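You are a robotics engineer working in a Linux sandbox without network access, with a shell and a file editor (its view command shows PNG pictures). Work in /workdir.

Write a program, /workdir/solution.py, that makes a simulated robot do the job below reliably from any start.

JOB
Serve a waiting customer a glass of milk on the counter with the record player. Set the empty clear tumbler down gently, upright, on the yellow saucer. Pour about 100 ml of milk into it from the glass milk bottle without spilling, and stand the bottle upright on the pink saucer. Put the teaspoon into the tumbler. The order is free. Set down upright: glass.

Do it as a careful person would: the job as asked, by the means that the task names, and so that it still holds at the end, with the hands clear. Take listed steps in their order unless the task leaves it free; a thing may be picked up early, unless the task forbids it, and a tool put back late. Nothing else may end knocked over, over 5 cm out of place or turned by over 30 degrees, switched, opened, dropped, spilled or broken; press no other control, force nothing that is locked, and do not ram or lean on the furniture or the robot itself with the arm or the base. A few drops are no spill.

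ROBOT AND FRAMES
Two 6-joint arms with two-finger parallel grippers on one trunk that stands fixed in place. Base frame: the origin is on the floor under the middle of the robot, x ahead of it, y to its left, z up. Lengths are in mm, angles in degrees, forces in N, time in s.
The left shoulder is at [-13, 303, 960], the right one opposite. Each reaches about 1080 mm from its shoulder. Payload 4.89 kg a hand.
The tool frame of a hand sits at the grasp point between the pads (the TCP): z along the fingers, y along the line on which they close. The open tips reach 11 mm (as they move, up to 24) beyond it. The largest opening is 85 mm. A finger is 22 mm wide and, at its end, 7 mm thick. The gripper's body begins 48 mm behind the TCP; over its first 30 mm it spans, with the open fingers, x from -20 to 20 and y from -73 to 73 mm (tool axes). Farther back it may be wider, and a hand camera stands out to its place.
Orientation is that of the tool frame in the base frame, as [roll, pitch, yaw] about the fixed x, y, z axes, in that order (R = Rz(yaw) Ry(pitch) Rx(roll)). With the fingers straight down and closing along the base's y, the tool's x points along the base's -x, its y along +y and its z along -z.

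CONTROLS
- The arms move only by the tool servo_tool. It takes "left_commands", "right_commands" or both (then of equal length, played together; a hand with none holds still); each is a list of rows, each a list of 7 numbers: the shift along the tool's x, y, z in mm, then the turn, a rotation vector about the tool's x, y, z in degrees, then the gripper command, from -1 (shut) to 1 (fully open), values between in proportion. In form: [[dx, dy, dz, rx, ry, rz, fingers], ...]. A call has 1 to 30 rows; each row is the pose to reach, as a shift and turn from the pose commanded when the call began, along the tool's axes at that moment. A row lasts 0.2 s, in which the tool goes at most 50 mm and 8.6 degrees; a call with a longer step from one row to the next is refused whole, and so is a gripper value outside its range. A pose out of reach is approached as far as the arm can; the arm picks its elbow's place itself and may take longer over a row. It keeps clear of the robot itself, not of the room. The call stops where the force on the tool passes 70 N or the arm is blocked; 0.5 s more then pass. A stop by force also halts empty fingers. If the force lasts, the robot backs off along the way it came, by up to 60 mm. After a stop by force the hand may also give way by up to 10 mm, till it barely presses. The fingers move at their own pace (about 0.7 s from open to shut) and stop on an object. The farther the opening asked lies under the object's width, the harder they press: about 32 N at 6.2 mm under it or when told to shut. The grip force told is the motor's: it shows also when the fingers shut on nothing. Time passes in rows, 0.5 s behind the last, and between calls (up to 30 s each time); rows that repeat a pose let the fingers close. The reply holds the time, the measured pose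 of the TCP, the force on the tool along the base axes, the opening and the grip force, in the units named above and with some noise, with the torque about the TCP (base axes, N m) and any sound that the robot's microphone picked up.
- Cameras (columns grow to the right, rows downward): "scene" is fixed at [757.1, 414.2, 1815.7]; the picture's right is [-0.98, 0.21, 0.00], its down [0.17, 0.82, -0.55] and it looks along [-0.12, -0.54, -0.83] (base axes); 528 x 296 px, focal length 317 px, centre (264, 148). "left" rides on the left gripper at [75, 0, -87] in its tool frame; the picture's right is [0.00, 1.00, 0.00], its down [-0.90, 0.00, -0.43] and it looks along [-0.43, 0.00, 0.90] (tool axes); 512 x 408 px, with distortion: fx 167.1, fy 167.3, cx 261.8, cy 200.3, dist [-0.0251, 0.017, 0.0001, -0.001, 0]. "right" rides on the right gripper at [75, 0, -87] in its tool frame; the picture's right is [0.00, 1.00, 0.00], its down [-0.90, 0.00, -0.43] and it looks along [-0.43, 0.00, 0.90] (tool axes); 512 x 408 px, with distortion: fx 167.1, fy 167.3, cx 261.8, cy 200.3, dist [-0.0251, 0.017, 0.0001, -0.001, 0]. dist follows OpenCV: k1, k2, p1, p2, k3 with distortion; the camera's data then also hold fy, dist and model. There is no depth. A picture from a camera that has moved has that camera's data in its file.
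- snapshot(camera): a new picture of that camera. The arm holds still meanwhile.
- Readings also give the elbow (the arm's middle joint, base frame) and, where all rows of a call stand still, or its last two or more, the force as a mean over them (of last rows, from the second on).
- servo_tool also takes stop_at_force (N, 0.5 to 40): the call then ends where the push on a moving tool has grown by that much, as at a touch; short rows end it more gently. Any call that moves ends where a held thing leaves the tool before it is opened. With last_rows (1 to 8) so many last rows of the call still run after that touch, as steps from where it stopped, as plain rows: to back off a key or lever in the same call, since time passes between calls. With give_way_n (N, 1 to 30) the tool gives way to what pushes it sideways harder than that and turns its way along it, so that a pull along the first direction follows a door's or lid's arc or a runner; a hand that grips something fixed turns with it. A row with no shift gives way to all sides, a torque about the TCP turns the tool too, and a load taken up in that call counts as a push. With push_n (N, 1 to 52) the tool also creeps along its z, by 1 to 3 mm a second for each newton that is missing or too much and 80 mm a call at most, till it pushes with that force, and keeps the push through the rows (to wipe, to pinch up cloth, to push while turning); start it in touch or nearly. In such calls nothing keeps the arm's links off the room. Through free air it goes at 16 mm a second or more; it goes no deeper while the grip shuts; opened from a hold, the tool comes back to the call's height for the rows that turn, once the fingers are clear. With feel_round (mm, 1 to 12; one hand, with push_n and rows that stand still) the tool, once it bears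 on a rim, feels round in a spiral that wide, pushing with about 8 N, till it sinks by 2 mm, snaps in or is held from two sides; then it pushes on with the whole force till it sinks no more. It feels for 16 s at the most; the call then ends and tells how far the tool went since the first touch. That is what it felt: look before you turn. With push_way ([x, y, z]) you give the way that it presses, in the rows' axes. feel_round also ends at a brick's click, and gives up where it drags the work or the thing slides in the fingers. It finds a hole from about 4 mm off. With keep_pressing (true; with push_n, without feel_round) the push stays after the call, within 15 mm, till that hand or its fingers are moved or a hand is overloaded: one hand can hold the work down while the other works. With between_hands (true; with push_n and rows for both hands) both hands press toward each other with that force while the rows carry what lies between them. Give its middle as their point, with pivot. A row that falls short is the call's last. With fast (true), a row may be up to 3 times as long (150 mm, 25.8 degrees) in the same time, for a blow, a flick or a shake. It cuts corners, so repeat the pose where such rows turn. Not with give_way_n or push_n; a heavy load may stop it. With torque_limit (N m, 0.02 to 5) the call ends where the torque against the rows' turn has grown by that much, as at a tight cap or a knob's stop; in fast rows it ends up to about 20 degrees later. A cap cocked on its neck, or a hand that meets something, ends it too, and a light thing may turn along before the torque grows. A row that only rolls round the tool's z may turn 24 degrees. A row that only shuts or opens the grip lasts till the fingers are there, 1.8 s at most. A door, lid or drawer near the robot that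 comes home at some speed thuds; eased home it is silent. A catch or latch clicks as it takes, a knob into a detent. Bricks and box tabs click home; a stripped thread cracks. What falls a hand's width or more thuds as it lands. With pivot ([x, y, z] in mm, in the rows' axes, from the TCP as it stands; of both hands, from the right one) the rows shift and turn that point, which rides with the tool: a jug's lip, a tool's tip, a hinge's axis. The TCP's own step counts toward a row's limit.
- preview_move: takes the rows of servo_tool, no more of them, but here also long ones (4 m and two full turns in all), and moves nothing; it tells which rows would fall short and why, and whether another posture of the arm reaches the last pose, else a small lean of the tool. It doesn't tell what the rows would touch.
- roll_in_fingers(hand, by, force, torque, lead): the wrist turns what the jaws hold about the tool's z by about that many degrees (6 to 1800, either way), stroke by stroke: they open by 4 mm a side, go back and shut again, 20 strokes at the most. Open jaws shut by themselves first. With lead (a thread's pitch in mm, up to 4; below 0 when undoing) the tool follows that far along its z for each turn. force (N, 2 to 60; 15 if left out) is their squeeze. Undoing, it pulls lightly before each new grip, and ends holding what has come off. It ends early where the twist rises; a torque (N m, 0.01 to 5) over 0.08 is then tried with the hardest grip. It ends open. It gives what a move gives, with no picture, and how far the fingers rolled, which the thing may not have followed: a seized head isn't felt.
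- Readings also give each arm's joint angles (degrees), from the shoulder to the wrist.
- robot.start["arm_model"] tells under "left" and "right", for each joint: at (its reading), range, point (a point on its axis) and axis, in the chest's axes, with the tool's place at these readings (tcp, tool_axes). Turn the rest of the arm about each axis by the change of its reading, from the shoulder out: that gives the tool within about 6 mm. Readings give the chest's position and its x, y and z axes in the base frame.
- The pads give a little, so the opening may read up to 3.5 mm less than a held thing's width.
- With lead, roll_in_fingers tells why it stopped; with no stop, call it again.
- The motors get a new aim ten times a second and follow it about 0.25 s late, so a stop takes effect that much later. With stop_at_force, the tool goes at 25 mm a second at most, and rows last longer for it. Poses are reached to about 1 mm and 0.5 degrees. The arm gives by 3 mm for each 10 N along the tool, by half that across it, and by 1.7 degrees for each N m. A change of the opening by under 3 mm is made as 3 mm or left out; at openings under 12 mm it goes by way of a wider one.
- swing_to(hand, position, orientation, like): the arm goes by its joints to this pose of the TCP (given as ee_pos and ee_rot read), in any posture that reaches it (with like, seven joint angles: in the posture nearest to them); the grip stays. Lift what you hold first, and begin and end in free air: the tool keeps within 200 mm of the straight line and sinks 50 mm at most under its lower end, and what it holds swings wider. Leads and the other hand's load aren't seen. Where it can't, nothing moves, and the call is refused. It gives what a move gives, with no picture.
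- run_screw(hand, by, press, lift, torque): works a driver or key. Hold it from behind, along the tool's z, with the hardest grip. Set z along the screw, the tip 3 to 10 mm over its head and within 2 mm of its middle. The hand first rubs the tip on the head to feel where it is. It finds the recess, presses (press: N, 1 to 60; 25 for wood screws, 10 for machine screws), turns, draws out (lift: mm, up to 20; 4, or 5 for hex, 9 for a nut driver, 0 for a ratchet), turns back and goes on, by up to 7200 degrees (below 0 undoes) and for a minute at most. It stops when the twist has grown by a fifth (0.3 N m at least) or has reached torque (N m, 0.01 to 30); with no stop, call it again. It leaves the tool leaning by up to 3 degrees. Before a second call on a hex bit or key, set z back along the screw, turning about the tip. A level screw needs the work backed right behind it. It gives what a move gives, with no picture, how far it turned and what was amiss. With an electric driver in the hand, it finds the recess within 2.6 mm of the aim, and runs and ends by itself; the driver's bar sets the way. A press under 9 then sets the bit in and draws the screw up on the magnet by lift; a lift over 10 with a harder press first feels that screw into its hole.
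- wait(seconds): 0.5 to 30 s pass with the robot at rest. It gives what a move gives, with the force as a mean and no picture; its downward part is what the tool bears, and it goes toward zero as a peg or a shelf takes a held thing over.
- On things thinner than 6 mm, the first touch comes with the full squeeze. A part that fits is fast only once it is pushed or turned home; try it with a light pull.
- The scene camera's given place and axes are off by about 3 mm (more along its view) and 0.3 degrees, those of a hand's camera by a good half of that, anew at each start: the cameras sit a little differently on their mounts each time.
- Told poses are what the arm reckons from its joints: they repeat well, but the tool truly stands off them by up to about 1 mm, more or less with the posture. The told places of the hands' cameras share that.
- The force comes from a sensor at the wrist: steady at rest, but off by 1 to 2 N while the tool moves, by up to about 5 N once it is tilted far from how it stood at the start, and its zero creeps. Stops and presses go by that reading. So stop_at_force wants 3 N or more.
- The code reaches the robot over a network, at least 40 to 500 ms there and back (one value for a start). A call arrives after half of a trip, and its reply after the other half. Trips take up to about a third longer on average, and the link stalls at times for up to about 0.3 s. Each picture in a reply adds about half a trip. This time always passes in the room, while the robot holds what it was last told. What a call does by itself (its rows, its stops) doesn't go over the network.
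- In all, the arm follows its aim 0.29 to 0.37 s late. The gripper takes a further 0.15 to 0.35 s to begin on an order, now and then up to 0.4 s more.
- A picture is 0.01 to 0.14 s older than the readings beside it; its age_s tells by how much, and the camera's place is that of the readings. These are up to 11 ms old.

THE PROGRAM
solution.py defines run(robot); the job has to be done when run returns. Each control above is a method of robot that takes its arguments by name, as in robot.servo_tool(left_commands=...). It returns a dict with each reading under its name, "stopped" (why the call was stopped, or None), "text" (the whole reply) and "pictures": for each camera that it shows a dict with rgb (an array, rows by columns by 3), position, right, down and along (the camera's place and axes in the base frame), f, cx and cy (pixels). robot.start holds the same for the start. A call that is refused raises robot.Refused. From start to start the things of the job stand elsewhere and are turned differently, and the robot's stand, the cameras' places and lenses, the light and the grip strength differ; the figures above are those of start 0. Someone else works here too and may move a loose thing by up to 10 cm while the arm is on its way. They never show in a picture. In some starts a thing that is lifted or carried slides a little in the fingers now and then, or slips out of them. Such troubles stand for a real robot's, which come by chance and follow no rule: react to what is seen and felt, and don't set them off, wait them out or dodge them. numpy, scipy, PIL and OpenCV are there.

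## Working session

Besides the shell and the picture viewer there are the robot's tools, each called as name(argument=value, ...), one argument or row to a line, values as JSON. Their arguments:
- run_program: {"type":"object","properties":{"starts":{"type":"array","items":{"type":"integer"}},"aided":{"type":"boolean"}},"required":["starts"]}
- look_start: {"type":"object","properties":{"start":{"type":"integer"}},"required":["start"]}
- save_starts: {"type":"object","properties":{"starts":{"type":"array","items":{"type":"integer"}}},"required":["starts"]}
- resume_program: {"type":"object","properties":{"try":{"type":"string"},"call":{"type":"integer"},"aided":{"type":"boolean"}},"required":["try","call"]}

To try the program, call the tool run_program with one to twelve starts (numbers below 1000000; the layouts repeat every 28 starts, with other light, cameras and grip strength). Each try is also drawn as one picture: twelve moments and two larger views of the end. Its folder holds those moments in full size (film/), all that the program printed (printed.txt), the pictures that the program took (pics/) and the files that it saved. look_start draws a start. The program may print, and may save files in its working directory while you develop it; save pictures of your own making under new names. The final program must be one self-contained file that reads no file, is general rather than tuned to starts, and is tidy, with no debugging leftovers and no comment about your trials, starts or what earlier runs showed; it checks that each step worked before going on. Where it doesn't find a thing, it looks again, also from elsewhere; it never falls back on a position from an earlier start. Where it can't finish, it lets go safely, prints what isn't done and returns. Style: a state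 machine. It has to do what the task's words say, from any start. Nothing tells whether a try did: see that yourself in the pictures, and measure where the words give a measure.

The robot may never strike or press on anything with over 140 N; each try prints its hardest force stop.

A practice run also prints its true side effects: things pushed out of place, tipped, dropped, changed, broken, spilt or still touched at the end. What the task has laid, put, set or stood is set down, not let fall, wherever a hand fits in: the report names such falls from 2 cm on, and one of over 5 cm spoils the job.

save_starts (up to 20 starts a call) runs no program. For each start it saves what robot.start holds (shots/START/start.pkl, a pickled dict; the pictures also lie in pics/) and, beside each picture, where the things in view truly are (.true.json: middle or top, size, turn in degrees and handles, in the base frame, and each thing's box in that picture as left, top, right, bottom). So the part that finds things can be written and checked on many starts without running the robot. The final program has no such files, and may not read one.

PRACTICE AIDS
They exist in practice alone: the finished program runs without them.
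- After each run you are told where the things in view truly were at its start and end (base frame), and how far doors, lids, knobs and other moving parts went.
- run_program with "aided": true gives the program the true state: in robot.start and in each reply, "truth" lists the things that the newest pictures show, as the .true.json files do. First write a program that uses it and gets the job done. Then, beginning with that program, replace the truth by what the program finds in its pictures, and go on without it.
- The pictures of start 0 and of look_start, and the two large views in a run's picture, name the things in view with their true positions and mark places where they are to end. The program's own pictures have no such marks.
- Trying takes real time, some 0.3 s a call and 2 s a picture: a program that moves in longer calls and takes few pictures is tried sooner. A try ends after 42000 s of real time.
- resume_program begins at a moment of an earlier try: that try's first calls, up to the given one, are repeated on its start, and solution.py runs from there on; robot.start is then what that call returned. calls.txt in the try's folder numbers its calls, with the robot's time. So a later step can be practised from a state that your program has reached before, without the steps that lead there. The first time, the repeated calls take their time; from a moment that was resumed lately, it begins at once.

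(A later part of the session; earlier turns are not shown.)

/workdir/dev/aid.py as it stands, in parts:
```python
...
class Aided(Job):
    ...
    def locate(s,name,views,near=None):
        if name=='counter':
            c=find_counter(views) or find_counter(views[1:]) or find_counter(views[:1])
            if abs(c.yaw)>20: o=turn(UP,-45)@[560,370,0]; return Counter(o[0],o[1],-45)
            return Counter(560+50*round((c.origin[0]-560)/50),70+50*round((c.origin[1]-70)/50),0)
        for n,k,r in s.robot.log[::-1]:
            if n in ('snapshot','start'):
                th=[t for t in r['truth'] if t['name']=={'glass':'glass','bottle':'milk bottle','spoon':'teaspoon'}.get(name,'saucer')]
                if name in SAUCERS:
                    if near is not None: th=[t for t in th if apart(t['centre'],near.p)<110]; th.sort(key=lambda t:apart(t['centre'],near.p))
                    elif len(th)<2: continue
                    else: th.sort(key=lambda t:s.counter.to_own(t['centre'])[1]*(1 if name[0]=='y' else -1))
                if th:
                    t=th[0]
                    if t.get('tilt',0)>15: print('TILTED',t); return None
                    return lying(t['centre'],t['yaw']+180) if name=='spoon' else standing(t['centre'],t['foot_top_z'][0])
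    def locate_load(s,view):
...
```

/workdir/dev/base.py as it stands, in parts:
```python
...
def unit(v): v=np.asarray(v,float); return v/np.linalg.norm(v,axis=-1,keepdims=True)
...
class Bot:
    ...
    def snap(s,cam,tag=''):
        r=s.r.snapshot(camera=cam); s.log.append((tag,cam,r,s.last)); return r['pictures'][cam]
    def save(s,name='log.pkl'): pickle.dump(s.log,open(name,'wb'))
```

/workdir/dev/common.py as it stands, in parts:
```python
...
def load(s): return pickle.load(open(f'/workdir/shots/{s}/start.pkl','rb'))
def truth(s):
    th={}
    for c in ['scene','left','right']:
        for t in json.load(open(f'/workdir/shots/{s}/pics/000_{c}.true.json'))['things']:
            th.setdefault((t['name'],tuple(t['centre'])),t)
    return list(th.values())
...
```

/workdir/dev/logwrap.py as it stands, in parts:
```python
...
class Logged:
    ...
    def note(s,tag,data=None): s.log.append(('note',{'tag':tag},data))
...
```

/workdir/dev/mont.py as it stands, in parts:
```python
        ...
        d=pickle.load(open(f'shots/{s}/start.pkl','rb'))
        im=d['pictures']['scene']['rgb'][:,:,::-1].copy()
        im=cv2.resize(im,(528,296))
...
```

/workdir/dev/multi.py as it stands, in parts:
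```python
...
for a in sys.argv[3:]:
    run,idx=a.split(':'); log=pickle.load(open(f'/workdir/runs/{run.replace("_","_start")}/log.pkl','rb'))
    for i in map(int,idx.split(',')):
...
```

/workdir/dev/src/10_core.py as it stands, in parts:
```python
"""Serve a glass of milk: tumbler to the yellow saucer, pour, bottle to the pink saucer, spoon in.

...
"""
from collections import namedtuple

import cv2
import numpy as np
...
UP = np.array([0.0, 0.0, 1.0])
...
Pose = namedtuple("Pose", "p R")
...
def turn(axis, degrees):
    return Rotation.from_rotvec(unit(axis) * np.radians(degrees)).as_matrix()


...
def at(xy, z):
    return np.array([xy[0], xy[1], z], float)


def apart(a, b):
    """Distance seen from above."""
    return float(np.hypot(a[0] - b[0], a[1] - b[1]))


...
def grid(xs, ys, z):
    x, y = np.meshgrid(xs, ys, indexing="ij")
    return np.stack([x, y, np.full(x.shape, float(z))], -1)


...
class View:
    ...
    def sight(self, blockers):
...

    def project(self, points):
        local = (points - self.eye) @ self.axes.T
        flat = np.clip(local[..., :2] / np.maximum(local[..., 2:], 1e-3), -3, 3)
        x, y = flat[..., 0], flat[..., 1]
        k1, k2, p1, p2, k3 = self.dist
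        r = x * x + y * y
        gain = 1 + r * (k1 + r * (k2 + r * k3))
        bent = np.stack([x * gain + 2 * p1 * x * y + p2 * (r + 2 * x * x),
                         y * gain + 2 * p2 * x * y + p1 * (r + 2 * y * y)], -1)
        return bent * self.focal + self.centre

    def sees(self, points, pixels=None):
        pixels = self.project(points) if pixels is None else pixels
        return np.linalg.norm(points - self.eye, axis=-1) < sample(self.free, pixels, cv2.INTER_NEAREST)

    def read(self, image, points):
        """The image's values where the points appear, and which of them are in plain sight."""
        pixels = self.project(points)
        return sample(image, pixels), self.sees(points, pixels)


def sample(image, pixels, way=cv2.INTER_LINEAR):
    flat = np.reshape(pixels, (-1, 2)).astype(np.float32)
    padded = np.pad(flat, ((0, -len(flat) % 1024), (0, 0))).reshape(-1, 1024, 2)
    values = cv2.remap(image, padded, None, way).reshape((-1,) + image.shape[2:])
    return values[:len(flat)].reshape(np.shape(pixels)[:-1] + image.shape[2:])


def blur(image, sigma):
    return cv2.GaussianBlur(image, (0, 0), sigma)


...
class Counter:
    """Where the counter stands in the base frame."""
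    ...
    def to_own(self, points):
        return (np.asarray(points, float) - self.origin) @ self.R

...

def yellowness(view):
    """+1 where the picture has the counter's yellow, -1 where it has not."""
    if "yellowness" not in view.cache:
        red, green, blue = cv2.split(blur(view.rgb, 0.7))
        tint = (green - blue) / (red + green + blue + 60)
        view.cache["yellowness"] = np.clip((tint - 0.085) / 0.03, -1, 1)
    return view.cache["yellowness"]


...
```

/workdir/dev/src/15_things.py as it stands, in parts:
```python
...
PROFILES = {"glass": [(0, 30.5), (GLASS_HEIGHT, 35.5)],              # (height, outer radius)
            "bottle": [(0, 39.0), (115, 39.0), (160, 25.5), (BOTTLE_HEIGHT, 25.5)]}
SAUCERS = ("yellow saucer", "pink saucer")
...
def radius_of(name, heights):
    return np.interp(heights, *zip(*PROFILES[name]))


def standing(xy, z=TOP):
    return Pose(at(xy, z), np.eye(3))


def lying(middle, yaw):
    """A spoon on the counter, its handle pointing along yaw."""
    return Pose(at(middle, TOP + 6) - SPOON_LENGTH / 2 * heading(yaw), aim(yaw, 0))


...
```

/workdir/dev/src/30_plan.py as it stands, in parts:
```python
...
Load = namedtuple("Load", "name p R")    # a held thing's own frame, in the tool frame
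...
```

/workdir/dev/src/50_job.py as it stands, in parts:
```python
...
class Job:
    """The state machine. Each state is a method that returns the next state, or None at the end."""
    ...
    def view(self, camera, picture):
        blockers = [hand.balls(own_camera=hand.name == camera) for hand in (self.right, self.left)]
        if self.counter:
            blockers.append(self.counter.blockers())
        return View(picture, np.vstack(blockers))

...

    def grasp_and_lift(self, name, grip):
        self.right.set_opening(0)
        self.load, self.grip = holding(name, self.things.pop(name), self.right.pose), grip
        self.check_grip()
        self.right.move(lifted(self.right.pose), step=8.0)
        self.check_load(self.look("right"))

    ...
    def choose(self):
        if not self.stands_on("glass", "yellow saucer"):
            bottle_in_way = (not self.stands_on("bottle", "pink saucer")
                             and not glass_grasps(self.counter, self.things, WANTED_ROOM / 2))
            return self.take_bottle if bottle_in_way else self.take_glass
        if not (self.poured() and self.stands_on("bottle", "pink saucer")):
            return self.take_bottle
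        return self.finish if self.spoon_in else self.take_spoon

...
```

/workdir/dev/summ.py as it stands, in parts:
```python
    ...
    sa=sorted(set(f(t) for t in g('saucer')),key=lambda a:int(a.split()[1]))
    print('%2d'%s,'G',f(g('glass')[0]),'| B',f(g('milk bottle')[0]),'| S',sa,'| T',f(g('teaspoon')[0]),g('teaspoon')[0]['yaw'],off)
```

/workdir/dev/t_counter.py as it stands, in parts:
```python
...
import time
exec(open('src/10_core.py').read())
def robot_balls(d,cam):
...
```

View /workdir/dev/a.png

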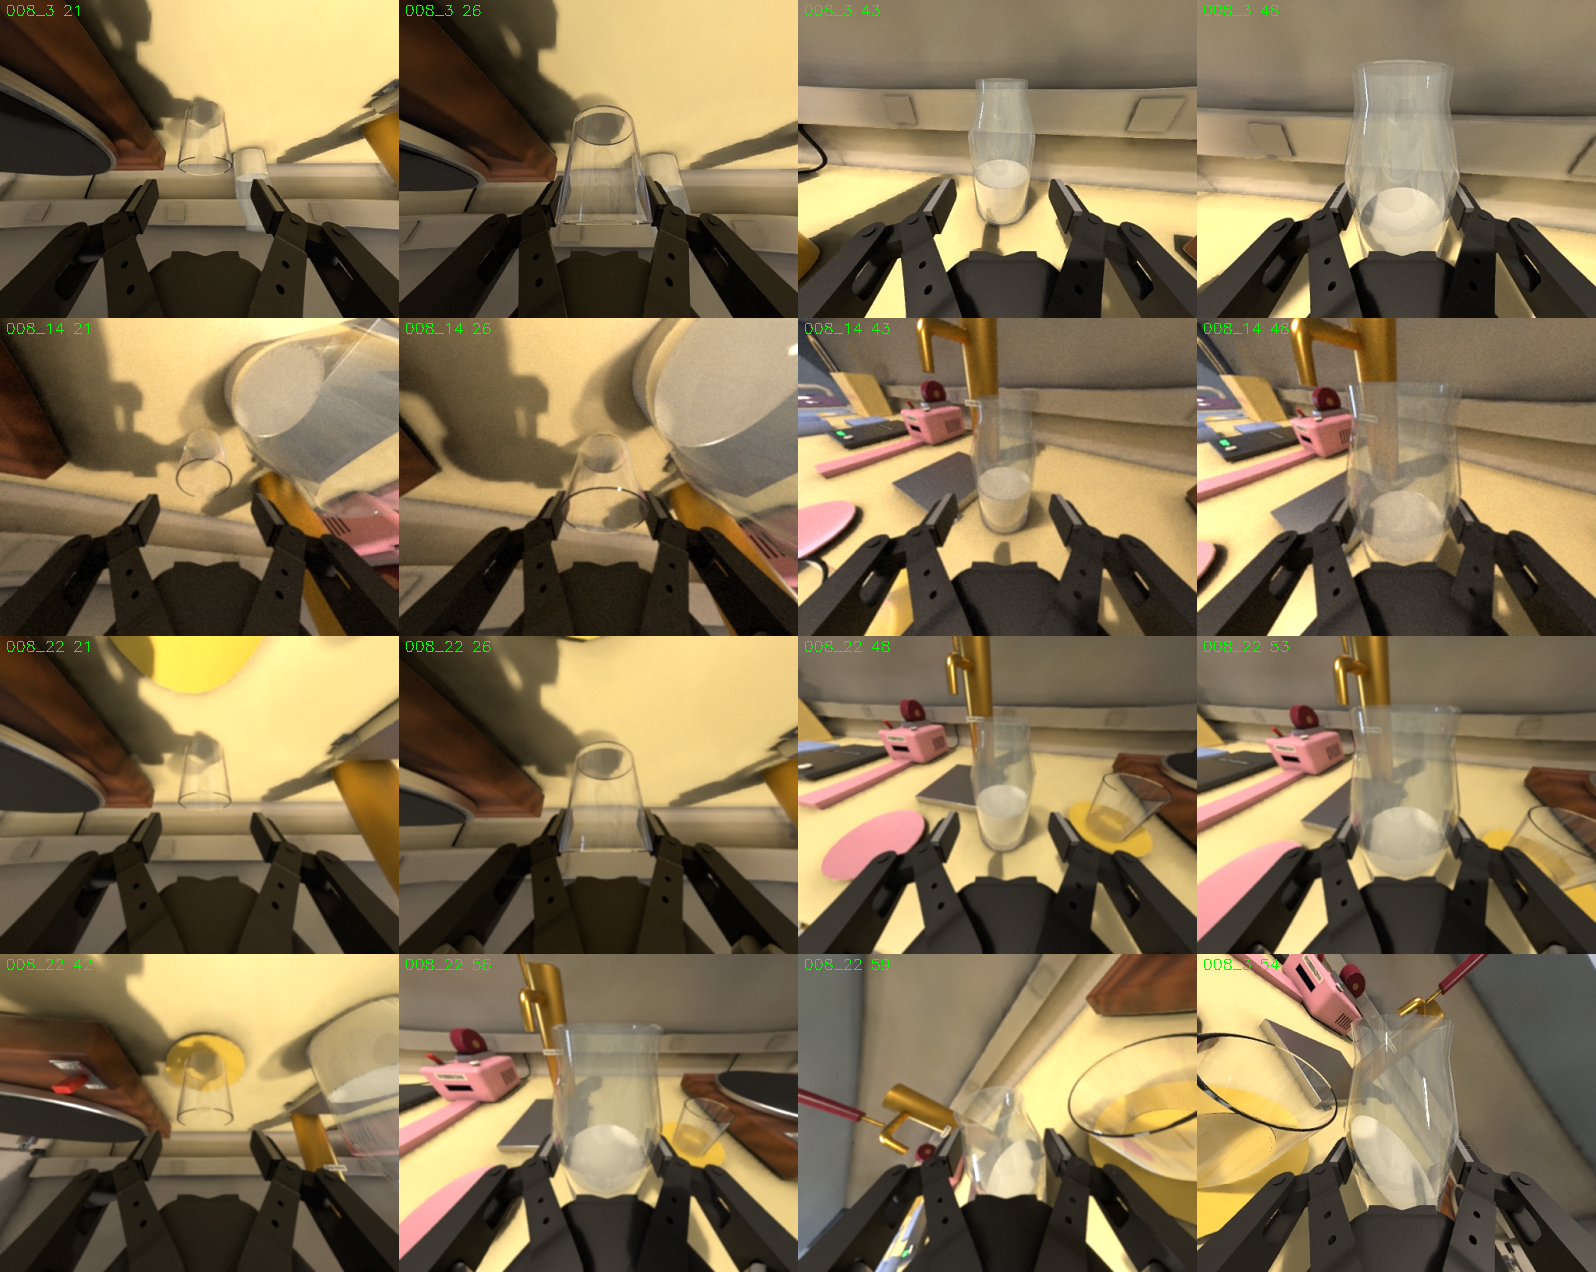

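```bash
cd /workdir/dev; cat > data.py <<'E'
import pickle,glob,os,re,sys,time
for f in sorted(glob.glob('/workdir/dev/src/*.py')): exec(open(f).read())
OFF={2:(50,0),3:(0,-50),4:(50,0),6:(0,50),11:(0,50),12:(50,-50),16:(0,-50),19:(50,0),21:(0,-50),22:(0,-50),23:(0,50),24:(0,-50),26:(50,-50),27:(50,0)}
def true_counter(s):
    s%=28
    if s==20: o=turn(UP,-45)@[560,370,0]; return Counter(o[0],o[1],-45)
    a=OFF.get(s,(0,0)); return Counter(560+a[0],70+a[1],0)
class Fake:
    Refused=RuntimeError
    def __init__(s,st): s.start=st
NAMES={'glass':'glass','milk bottle':'bottle','teaspoon':'spoon'}
def runs(pat='*'):
    return [os.path.basename(os.path.dirname(p)).replace('start','') for p in sorted(glob.glob(f'/workdir/runs/{pat}/log.pkl')) if int(os.path.basename(os.path.dirname(p))[:3])>=6]
class Look:
    def job(s):
        j=Job(Fake(s.start)); j.right.reply=s.note['right']; j.left.reply=s.note['left']; j.counter=s.counter
        j.things={k:Pose(*v) for k,v in s.note['things'].items()}; j.load=Load(*s.note['load']) if s.note['load'] else None
        return j
    def views(s):
        j=s.job(); return [j.view(c,p) for c,p in s.pics]
    def pose(s,n):
        t=s.truth.get(n)
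        if t is None: return None
        return lying(t['centre'],t['yaw']+180) if n=='spoon' else standing(t['centre'],t['foot_top_z'][0])
def looks(run):
    log=pickle.load(open(f'/workdir/runs/{run.replace("_","_start")}/log.pkl','rb')); s=int(run.split('_')[1]); c=true_counter(s); out=[]; tr={}
    sau=[]
    for i,(n,k,r) in enumerate(log):
        if n=='note':
            if k['tag']!='look': continue
            L=Look(); L.run=run; L.i=i+1; L.note=r; L.state=[x for x in r['state'] if x not in('run','look','<module>')]; L.pics=[]; L.counter=c; L.start=log[0][2]; L.truth=tr; out.append(L); continue
        for t in r.get('truth',[]):
            if t['name'] in NAMES: tr={**tr,NAMES[t['name']]:t}
            if t['name']=='saucer':
                near=[x for x in SAUCERS if x in tr and apart(tr[x]['centre'],t['centre'])<110]; near.sort(key=lambda x:apart(tr[x]['centre'],t['centre']))
                tr={**tr,(near[0] if near else 'pink saucer' if c.to_own(t['centre'])[1]>-50 else 'yellow saucer'):t}
        if n=='snapshot' and out: out[-1].pics.append((k['camera'],r['pictures'][k['camera']])); out[-1].truth=tr
    return out
def survey(run):
    ls=looks(run); o=[]
    for l in ls:
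        if l.state[0]!='survey': break
        o.append(l)
    return [v for l in o for v in l.views()],o[-1]
def vis(v,sc=1.0):
    im=np.clip(v.rgb[:,:,::-1]*(160/np.percentile(v.rgb,80)),0,255).astype(np.uint8)
    return cv2.resize(im,None,fx=sc,fy=sc,interpolation=cv2.INTER_CUBIC)
def dots(im,v,P,col,sc=1.0):
    for u in (v.project(np.reshape(P,(-1,3)))+.5)*sc-.5:
        if 0<=u[0]<im.shape[1]-1 and 0<=u[1]<im.shape[0]-1: im[int(round(u[1])),int(round(u[0]))]=col
def sheet(ims,n,path='/workdir/dev/a.png'):
    h=max(i.shape[0] for i in ims); w=max(i.shape[1] for i in ims)
    ims=[np.pad(i,((0,h-i.shape[0]),(0,w-i.shape[1]),(0,0))) for i in ims]
    while len(ims)%n: ims.append(ims[0]*0)
    cv2.imwrite(path,np.vstack([np.hstack(ims[i:i+n]) for i in range(0,len(ims),n)]))
def label(im,t): cv2.putText(im,t,(4,14),0,0.45,(0,255,0),1); return im
E
cat > t1.py <<'E'
from data import *
# unroll: radius (tangent-true) against height, averaged over runs
def unroll(v,thing,z0,z1,sc=4):
    e=(v.eye-thing.p); d=np.hypot(e[0],e[1]); f=unit(e*[1,1,0]); t=np.cross(UP,f)
    r,z=np.meshgrid(np.arange(-50,50,1/sc),np.arange(z1,z0,-1/sc))
    P=thing.p+z[...,None]*UP+(r*r/d)[...,None]*f+(r*np.sqrt(1-(r/d)**2))[...,None]*t
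    return sample(v.rgb,v.project(P),cv2.INTER_CUBIC)
ims=[]
for name,st,z1 in (('bottle','take_bottle',195),('glass','take_glass',110)):
  for fn in ('line_up','grasp_and_lift'):
    acc=[]
    for run in runs():
        ls=[l for l in looks(run) if l.state[:2]==[fn,st]]
        if ls and ls[-1].truth[name]['tilt']<2:
            l=ls[-1]; a=unroll(l.views()[0],l.pose(name),-15,z1); acc.append(a/np.percentile(a,80))
    a=np.mean(acc,0); g=np.mean([np.abs(cv2.Sobel(blur(np.log(x.mean(2)+.05),2),cv2.CV_32F,1,0)).clip(0,.1)+np.abs(cv2.Sobel(blur(np.log(x.mean(2)+.05),2),cv2.CV_32F,0,1)).clip(0,.1) for x in acc],0)
    im=np.clip(a[...,::-1]*190,0,255).astype(np.uint8) if 0 else cv2.cvtColor(np.clip(g*1700,0,255).astype(np.uint8),cv2.COLOR_GRAY2BGR)
    for zz in range(0,z1,10): cv2.putText(im,str(zz),(0,(z1-zz)*4+4),0,0.35,(0,255,0),1)
    for h in np.arange(0,PROFILES[name][-1][0]+1,2.5):
        for s in(-1,1): im[int((z1-h)*4),int((50+s*radius_of(name,h))*4)]=(0,0,255)
    ims.append(im)
sheet(ims,4)
E
python t1.py
```

```text
/workdir/dev/t1.py:16: RuntimeWarning: invalid value encountered in log
  a=np.mean(acc,0); g=np.mean([np.abs(cv2.Sobel(blur(np.log(x.mean(2)+.05),2),cv2.CV_32F,1,0)).clip(0,.1)+np.abs(cv2.Sobel(blur(np.log(x.mean(2)+.05),2),cv2.CV_32F,0,1)).clip(0,.1) for x in acc],0)
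/workdir/dev/t1.py:17: RuntimeWarning: invalid value encountered in cast
  im=np.clip(a[...,::-1]*190,0,255).astype(np.uint8) if 0 else cv2.cvtColor(np.clip(g*1700,0,255).astype(np.uint8),cv2.COLOR_GRAY2BGR)
```

View /workdir/dev/a.png

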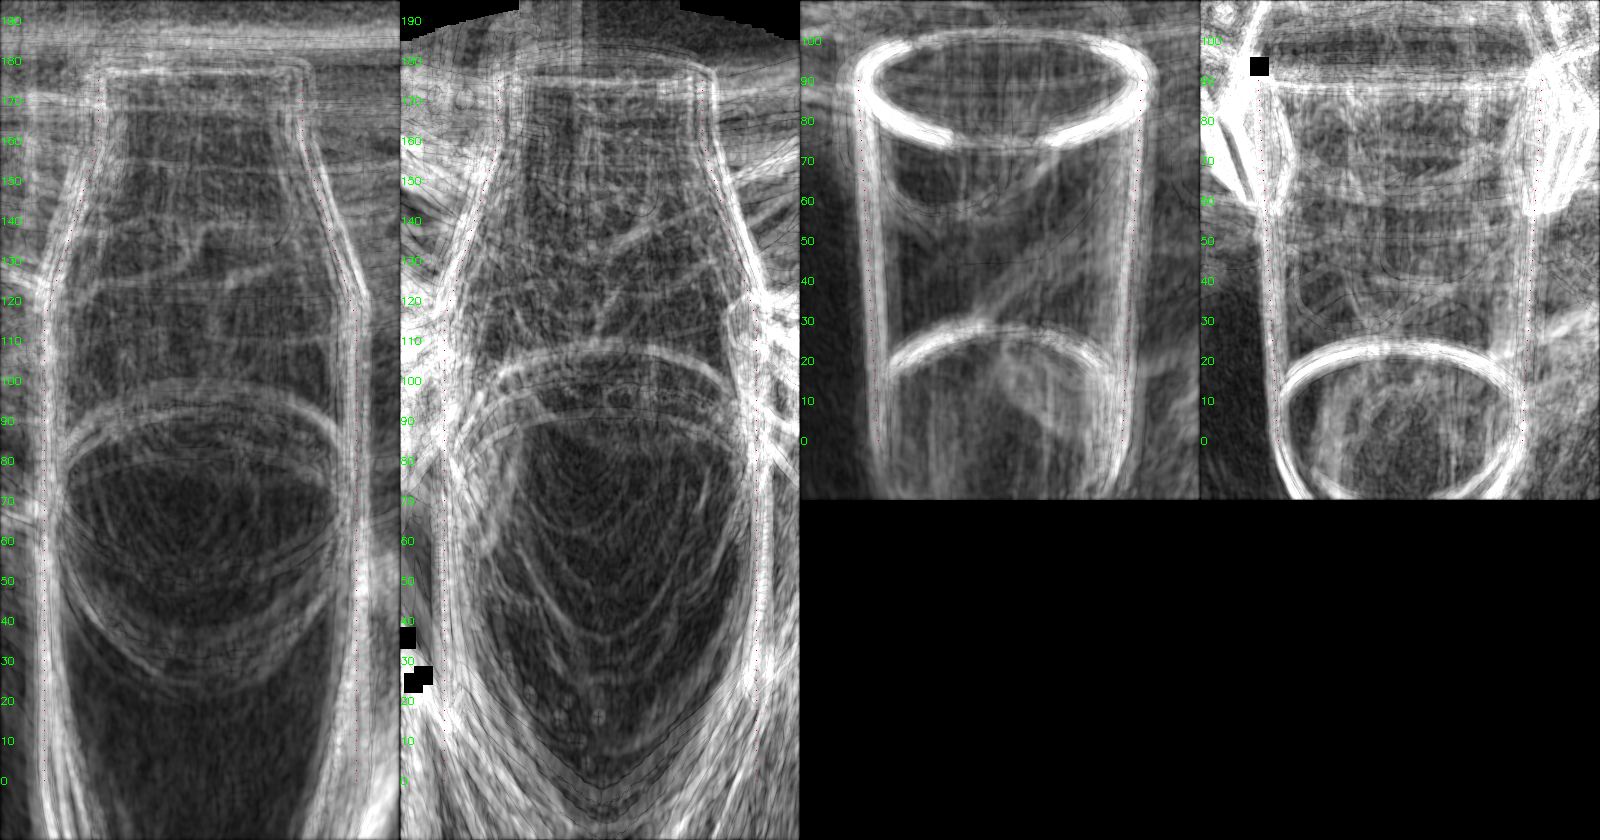

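```bash
cd /workdir/dev; sed -i 's/(115, 39.0), (160, 25.5), (BOTTLE_HEIGHT, 25.5)/(119, 39.0), (160, 25.0), (BOTTLE_HEIGHT, 25.0)/' src/15_things.py; cat > t2.py <<'E'
from data import *
ims=[]
for run,ii in (('008_14',(48,54,128)),('008_22',(53,59)),('007_2',(49,132)),('008_5',(48,)),('008_20',(54,128)),('008_4',(54,)),('007_1',(53,))):
    for l in looks(run):
        if l.i in ii:
            v=l.views()[0]; L=np.log(blur(v.rgb,1.2)+12); b=L[...,2]-L[...,0]; b=b[40:330,150:380]; lo,hi=np.percentile(b,[8,97])
            ims+=[label(vis(v)[40:330,150:380].copy(),f'{run} {l.i}'),cv2.cvtColor(np.clip((b-lo)/(hi-lo)*255,0,255).astype(np.uint8),cv2.COLOR_GRAY2BGR)]
sheet(ims,6)
E
python t2.py
```

```text
(no output)
```

View /workdir/dev/a.png

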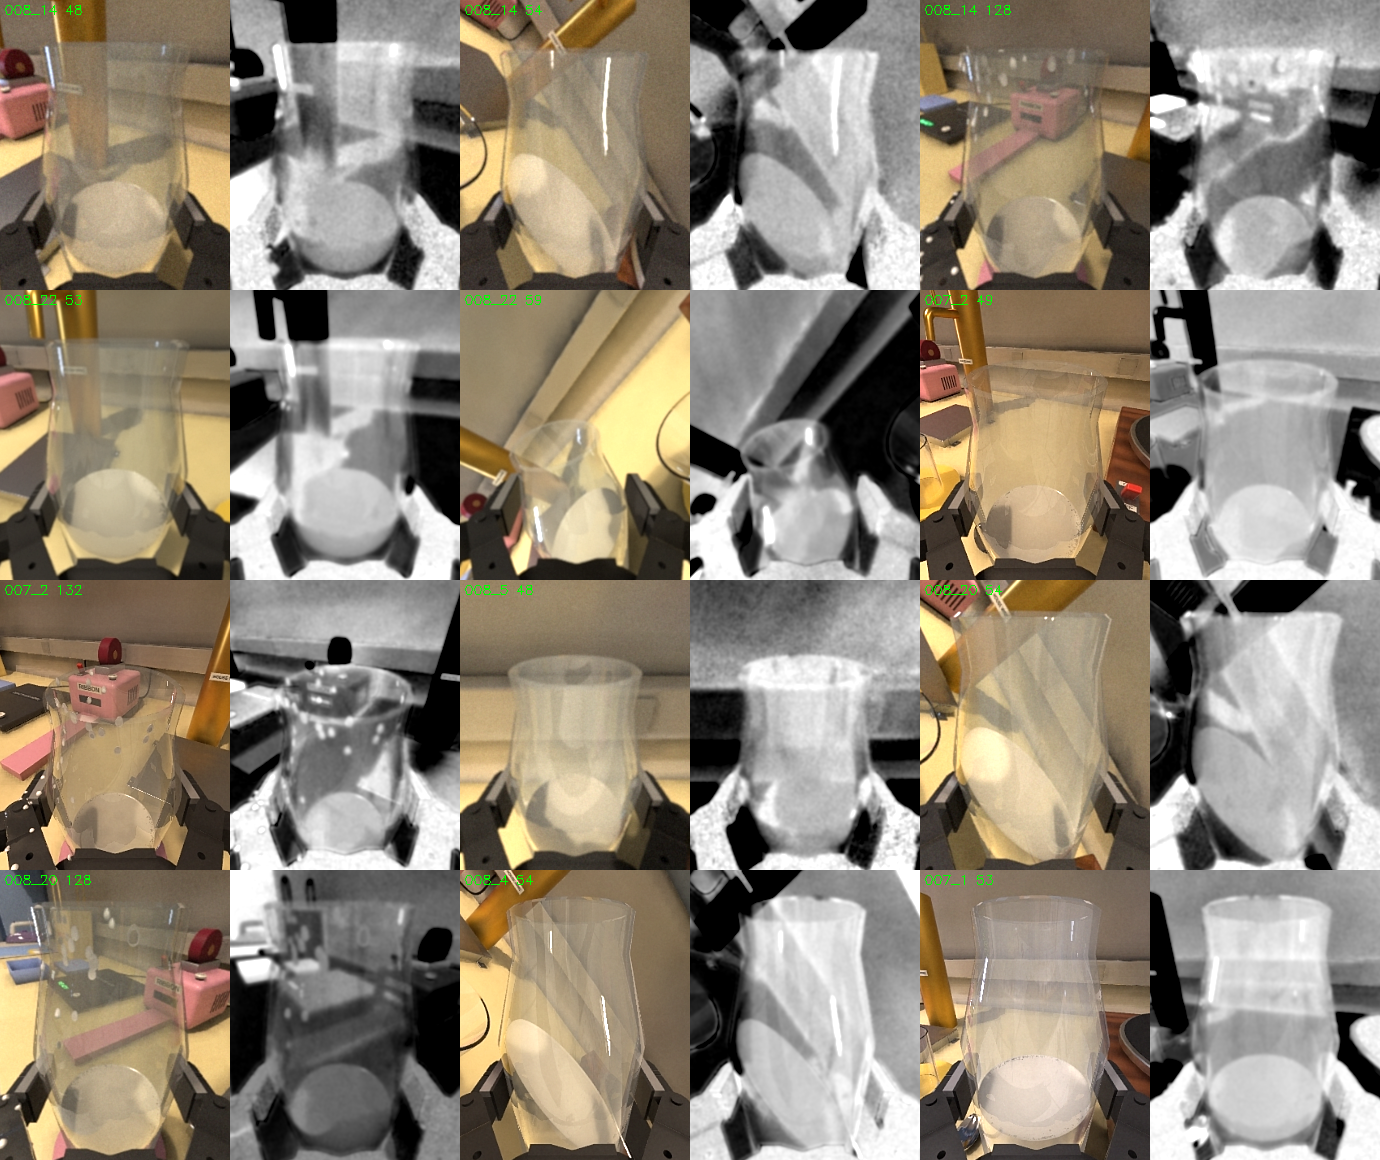

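```bash
cd /workdir/dev; python - <<'E'
p='src/10_core.py'; s=open(p).read()
s=s.replace("from collections import namedtuple\n","from collections import namedtuple\nfrom functools import wraps\n")
s=s.replace('''def sample(image, pixels''','''def per_view(function):
    """Work out an image derived from a view only once."""
    @wraps(function)
    def cached(view):
        if function not in view.cache:
            view.cache[function] = function(view)
        return view.cache[function]
    return cached


def sample(image, pixels''')
s=s.replace('''    def project(self, points):
        local = (points - self.eye) @ self.axes.T
        flat = np.clip(local[..., :2] / np.maximum(local[..., 2:], 1e-3), -3, 3)
        x, y = flat[..., 0], flat[..., 1]
        k1, k2, p1, p2, k3 = self.dist
        r = x * x + y * y
        gain = 1 + r * (k1 + r * (k2 + r * k3))
        bent = np.stack([x * gain + 2 * p1 * x * y + p2 * (r + 2 * x * x),
                         y * gain + 2 * p2 * x * y + p1 * (r + 2 * y * y)], -1)
        return bent * self.focal + self.centre

    def sees(self, points, pixels=None):
        pixels = self.project(points) if pixels is None else pixels
        return np.linalg.norm(points - self.eye, axis=-1) < sample(self.free, pixels, cv2.INTER_NEAREST)

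    def read(self, image, points):
        """The image's values where the points appear, and which of them are in plain sight."""
        pixels = self.project(points)
        return sample(image, pixels), self.sees(points, pixels)
''','''    def project(self, points):
        """The pixels at which points appear, and which of the points are in plain sight."""
        x, y, z = np.tensordot(self.axes, points - self.eye, (1, -1)).astype(np.float32)
        distance, z = np.sqrt(x * x + y * y + z * z), np.maximum(z, 1e-3)
        x, y = np.clip(x / z, -3, 3), np.clip(y / z, -3, 3)
        k1, k2, p1, p2, k3, fx, fy, cx, cy = map(float, [*self.dist, *self.focal, *self.centre])
        r = x * x + y * y
        gain = 1 + r * (k1 + r * (k2 + r * k3)) + 2 * (p1 * y + p2 * x)
        pixels = np.stack([(x * gain + p2 * r) * fx + cx, (y * gain + p1 * r) * fy + cy], -1)
        return pixels, distance < sample(self.free, pixels, cv2.INTER_NEAREST)

    def read(self, image, points):
        """The image's values where the points appear, and which of them are in plain sight."""
        pixels, visible = self.project(points)
        return sample(image, pixels), visible
''')
s=s.replace('''def yellowness(view):
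    """+1 where the picture has the counter's yellow, -1 where it has not."""
    if "yellowness" not in view.cache:
        red, green, blue = cv2.split(blur(view.rgb, 0.7))
        tint = (green - blue) / (red + green + blue + 60)
        view.cache["yellowness"] = np.clip((tint - 0.085) / 0.03, -1, 1)
    return view.cache["yellowness"]
''','''@per_view
def yellowness(view):
    """+1 where the picture has the counter's yellow, -1 where it has not."""
    red, green, blue = cv2.split(blur(view.rgb, 0.7))
    tint = (green - blue) / (red + green + blue + 60)
    return np.clip((tint - 0.085) / 0.03, -1, 1)
''')
open(p,'w').write(s)
s=open('data.py').read().replace("v.project(np.reshape(P,(-1,3)))+.5","v.project(np.reshape(P,(-1,3)))[0]+.5"); open('data.py','w').write(s)
E
cat > src/20_see.py <<'E'


# ---------------------------------------------------------------- seeing the glass and the bottle

DIRECTIONS = 12


@per_view
def line_maps(view):
    """For each direction across a line, how much each pixel looks like lying on such a line."""
    shade = np.log(view.rgb.mean(2) + 25)
    x, y = np.meshgrid(np.arange(-6, 7), np.arange(-6, 7))
    maps = []
    for angle in np.arange(DIRECTIONS) * np.pi / DIRECTIONS:
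        across = (x * np.cos(angle) + y * np.sin(angle)) / 1.1
        bell = np.exp(-across ** 2 / 2 - (y * np.cos(angle) - x * np.sin(angle)) ** 2 / 10)
        ridge = bell * (across ** 2 - (bell * across ** 2).sum() / bell.sum())
        strength = np.hypot(*(cv2.filter2D(shade, -1, kernel / bell.sum())
                              for kernel in (ridge, 0.7 * bell * across)))
        maps.append(strength / (strength + 0.01 + blur(strength, 2.5)))
    clutter = blur(np.mean(maps, 0), 3)
    return np.vstack([line - clutter for line in maps])


@per_view
def blue_slope(view):
    """Which way the picture grows bluer; the bottle is bluer than all that is behind it."""
    colour = np.log(blur(view.rgb, 1.0) + 12)
    blue = colour[..., 2] - colour[..., 0]
    slope = np.dstack(np.gradient(blue)[::-1])
    return slope / (np.linalg.norm(slope, axis=-1, keepdims=True)
                    + 0.004 + blur(np.linalg.norm(slope, axis=-1), 2.5)[..., None])


class Outline:
    """The curves by which a round thing shows in a view, for many poses of it at once."""

    def __init__(self, name, view, p, R):
        self.name, self.view, self.p = name, view, p[:, None]
        self.axis = np.broadcast_to(R[..., 2], p.shape)[:, None]
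        offset = view.eye - self.p
        self.eye_height = (offset * self.axis).sum(-1)
        level = offset - self.eye_height[..., None] * self.axis
        self.eye_distance = np.linalg.norm(level, axis=-1)
        self.toward = unit(level)
        self.aside = np.cross(self.axis, self.toward)

    def points(self, angles, heights, radii):
        return (self.p + (radii * np.cos(angles))[..., None] * self.toward
                + (radii * np.sin(angles))[..., None] * self.aside + heights[..., None] * self.axis)

    def grazing(self, heights):
        """The angle round the axis, from the camera's side, at which the wall is seen edge on."""
        radii = radius_of(self.name, heights)
        slopes = radius_of(self.name, heights + 0.5) - radius_of(self.name, heights - 0.5)
        return np.arccos(np.clip((radii + slopes * (self.eye_height - heights)) / self.eye_distance, -1, 1))

    def sides(self, low, high, count):
        heights = np.linspace(low, high, count)
        return [self.points(sign * self.grazing(h), h, radius_of(self.name, h))
                for sign, h in ((1, heights), (-1, heights[::-1]))]

    def arc(self, height, far, count, inset=0.0):
        """The far or the near part of a ring; outer curves all run the same way round the thing."""
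        height = np.array([height], float)
        edge, shares = self.grazing(height), np.linspace(-0.92, 0.92, count)
        angles = np.where(far, np.pi + (np.pi - edge) * shares, edge * shares)
        angles = np.where(far == (self.eye_height > height), angles, angles[:, ::-1])
        angles = np.where(far & (self.eye_height > height) | (height < 20), angles, angles)
        return self.points(angles, height, radius_of(self.name, height) - inset)

    def trace(self, curve):
        """Pixels along a curve, the directions across it, and how much each pixel counts."""
        pixels, visible = self.view.project(curve)
        steps = np.gradient(pixels, axis=1)
        lengths = np.linalg.norm(steps, axis=-1) + 1e-6
        return pixels, steps[..., ::-1] * [1, -1] / lengths[..., None], visible

    def lines(self, curve):
        pixels, across, visible = self.trace(curve)
        direction = np.round(np.arctan2(across[..., 1], across[..., 0]) / np.pi * DIRECTIONS) % DIRECTIONS
        pixels[..., 1] += direction * len(self.view.rgb)
        return (sample(line_maps(self.view), pixels) * visible).mean(1)

    def haze(self, curve):
        pixels, across, visible = self.trace(curve)
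        return ((sample(blue_slope(self.view), pixels) * across).sum(-1) * visible).mean(1)


def glass_parts(view, p, R):
    o = Outline("glass", view, p, R)
    return np.array([o.lines(c) for c in (*o.sides(8, 84, 7), o.arc(90, np.True_, 12, 1), o.arc(90, np.False_, 12, 1),
                                 o.arc(7, np.True_, 7, 2), o.arc(0, np.False_, 7), o.arc(7, np.False_, 7, 2))])


def bottle_parts(view, p, R):
    o = Outline("bottle", view, p, R)
    curves = (*o.sides(5, 114, 8), *o.sides(124, 172, 6), o.arc(175, o.eye_height > 175, 8), o.arc(175, o.eye_height < 175, 8)[:, ::-1], o.arc(0, np.False_, 8))
    return np.array([o.lines(c) for c in curves] + [o.haze(c) for c in curves])
E
cat > t3.py <<'E'
from data import *
np.set_printoptions(precision=2,suppress=True,linewidth=200)
off=grid(np.arange(-3,3.1,1),np.arange(-3,3.1,1),0).reshape(-1,3)
for name,fn,st in(('glass',glass_parts,'take_glass'),('bottle',bottle_parts,'take_bottle')):
    res={}
    for run in runs():
        for l in looks(run):
            if l.state[0]=='survey' or l.state[:2] in(['line_up',st],['grasp_and_lift',st]) or (name=='glass' and l.state[0] in('pour','put_down','place_spoon')) or (name=='bottle' and l.state[0]=='put_down'):
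                if l.truth[name]['tilt']>2: continue
                for (c,_),v in zip(l.pics,l.views()):
                    a=fn(v,l.pose(name).p+off,np.eye(3)); k=np.abs(a).sum(0).argmax()
                    res.setdefault((l.state[0],l.i if l.state[0]=='survey' else 0,c),[]).append(a[:,k])
    for k,a in res.items(): print(name,k,len(a),np.mean(a,0))
E
time python t3.py
```

```text
glass ('survey', 5, 'right') 12 [0.13 0.15 0.09 0.16 0.1  0.13 0.11]
glass ('survey', 8, 'right') 12 [0.13 0.13 0.17 0.19 0.1  0.11 0.05]
glass ('survey', 11, 'right') 12 [0.14 0.15 0.15 0.17 0.05 0.1  0.07]
glass ('survey', 14, 'right') 12 [0.15 0.16 0.12 0.16 0.07 0.13 0.1 ]
glass ('survey', 16, 'left') 12 [ 0.07  0.14  0.04 -0.   -0.    0.11  0.09]
glass ('survey', 16, 'scene') 12 [0.13 0.12 0.12 0.15 0.08 0.12 0.08]
glass ('line_up', 0, 'right') 13 [0.14 0.16 0.12 0.14 0.1  0.1  0.05]
glass ('put_down', 0, 'right') 19 [0.08 0.07 0.07 0.09 0.07 0.06 0.02]
glass ('pour', 0, 'right') 28 [0.1  0.14 0.12 0.1  0.03 0.01 0.02]
glass ('pour', 0, 'left') 6 [ 0.12  0.16  0.02  0.1  -0.06  0.08  0.05]
glass ('pour', 0, 'scene') 4 [0.17 0.15 0.22 0.21 0.08 0.07 0.03]
glass ('place_spoon', 0, 'right') 15 [ 0.11  0.09  0.03  0.03 -0.    0.05  0.05]
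glass ('place_spoon', 0, 'left') 7 [ 0.11  0.12 -0.01  0.06 -0.06 -0.    0.04]
glass ('grasp_and_lift', 0, 'right') 8 [0.08 0.11 0.01 0.01 0.15 0.14 0.08]
bottle ('survey', 5, 'right') 12 [ 0.11  0.09  0.05  0.07  0.04 -0.01  0.09  0.35  0.3   0.3   0.32  0.18 -0.07 -0.39]
bottle ('survey', 8, 'right') 12 [ 0.1   0.13  0.11  0.08  0.06  0.04  0.11  0.4   0.37  0.38  0.31  0.24 -0.11 -0.42]
bottle ('survey', 11, 'right') 12 [ 0.08  0.11  0.06  0.06  0.06  0.03  0.11  0.41  0.36  0.25  0.38  0.25 -0.17 -0.42]
bottle ('survey', 14, 'right') 12 [ 0.09  0.1   0.05  0.07  0.02  0.02  0.12  0.4   0.28  0.28  0.23  0.21 -0.09 -0.45]
bottle ('survey', 16, 'left') 12 [ 0.08  0.08  0.12  0.05  0.04 -0.01  0.08  0.46  0.31  0.44  0.31  0.34 -0.1  -0.35]
bottle ('survey', 16, 'scene') 12 [ 0.1   0.09  0.08  0.1   0.04  0.04  0.07  0.31  0.26  0.29  0.26  0.26 -0.02 -0.28]
bottle ('put_down', 0, 'right') 18 [ 0.1   0.11  0.05  0.05  0.04  0.01  0.11  0.2   0.34  0.31  0.25 -0.11  0.08 -0.41]
bottle ('line_up', 0, 'right') 11 [ 0.12  0.12  0.1   0.04  0.06  0.01  0.11  0.45  0.38  0.43  0.35  0.18 -0.16 -0.53]
bottle ('grasp_and_lift', 0, 'right') 7 [ 0.03  0.04  0.1   0.07  0.05  0.03  0.    0.01  0.04  0.34  0.29  0.08 -0.1   0.  ]
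real	0m57.037s
user	1m21.149s
sys	0m1.298s
```

```bash
cd /workdir/dev; cat > t4.py <<'E'
from data import *
ims=[]; acc=[]
for run in runs():
    ls=[l for l in looks(run) if l.state[:2]==['line_up','take_spoon']]
    if not ls: continue
    l=ls[-1]; v=l.views()[0]; sp=l.pose('spoon'); d=sp.R[:,2]; t=np.cross(UP,d)
    a,b=np.meshgrid(np.arange(-30,30,1/3),np.arange(-15,155,1/3))
    P=at(sp.p,906)+b[...,None]*d+a[...,None]*t
    rgb=sample(v.rgb,v.project(P)[0],cv2.INTER_CUBIC).clip(0,255); acc.append(rgb/np.percentile(rgb,80))
    im=np.clip(rgb[...,::-1]*200/np.percentile(rgb,85),0,255).astype(np.uint8)
    for z in range(0,150,20): cv2.putText(im,str(z),(0,(z+15)*3+4),0,0.35,(0,255,0),1)
    L=np.log(blur(rgb,1.5)+12); bl=L[...,2]-(L[...,0]+L[...,1])/2
    ims.append(np.vstack([label(im,run),cv2.cvtColor(np.clip((bl-np.median(bl))*400+100,0,255).astype(np.uint8),cv2.COLOR_GRAY2BGR)]))
sheet(ims,9)
E
python t4.py
```

```text
(no output)
```

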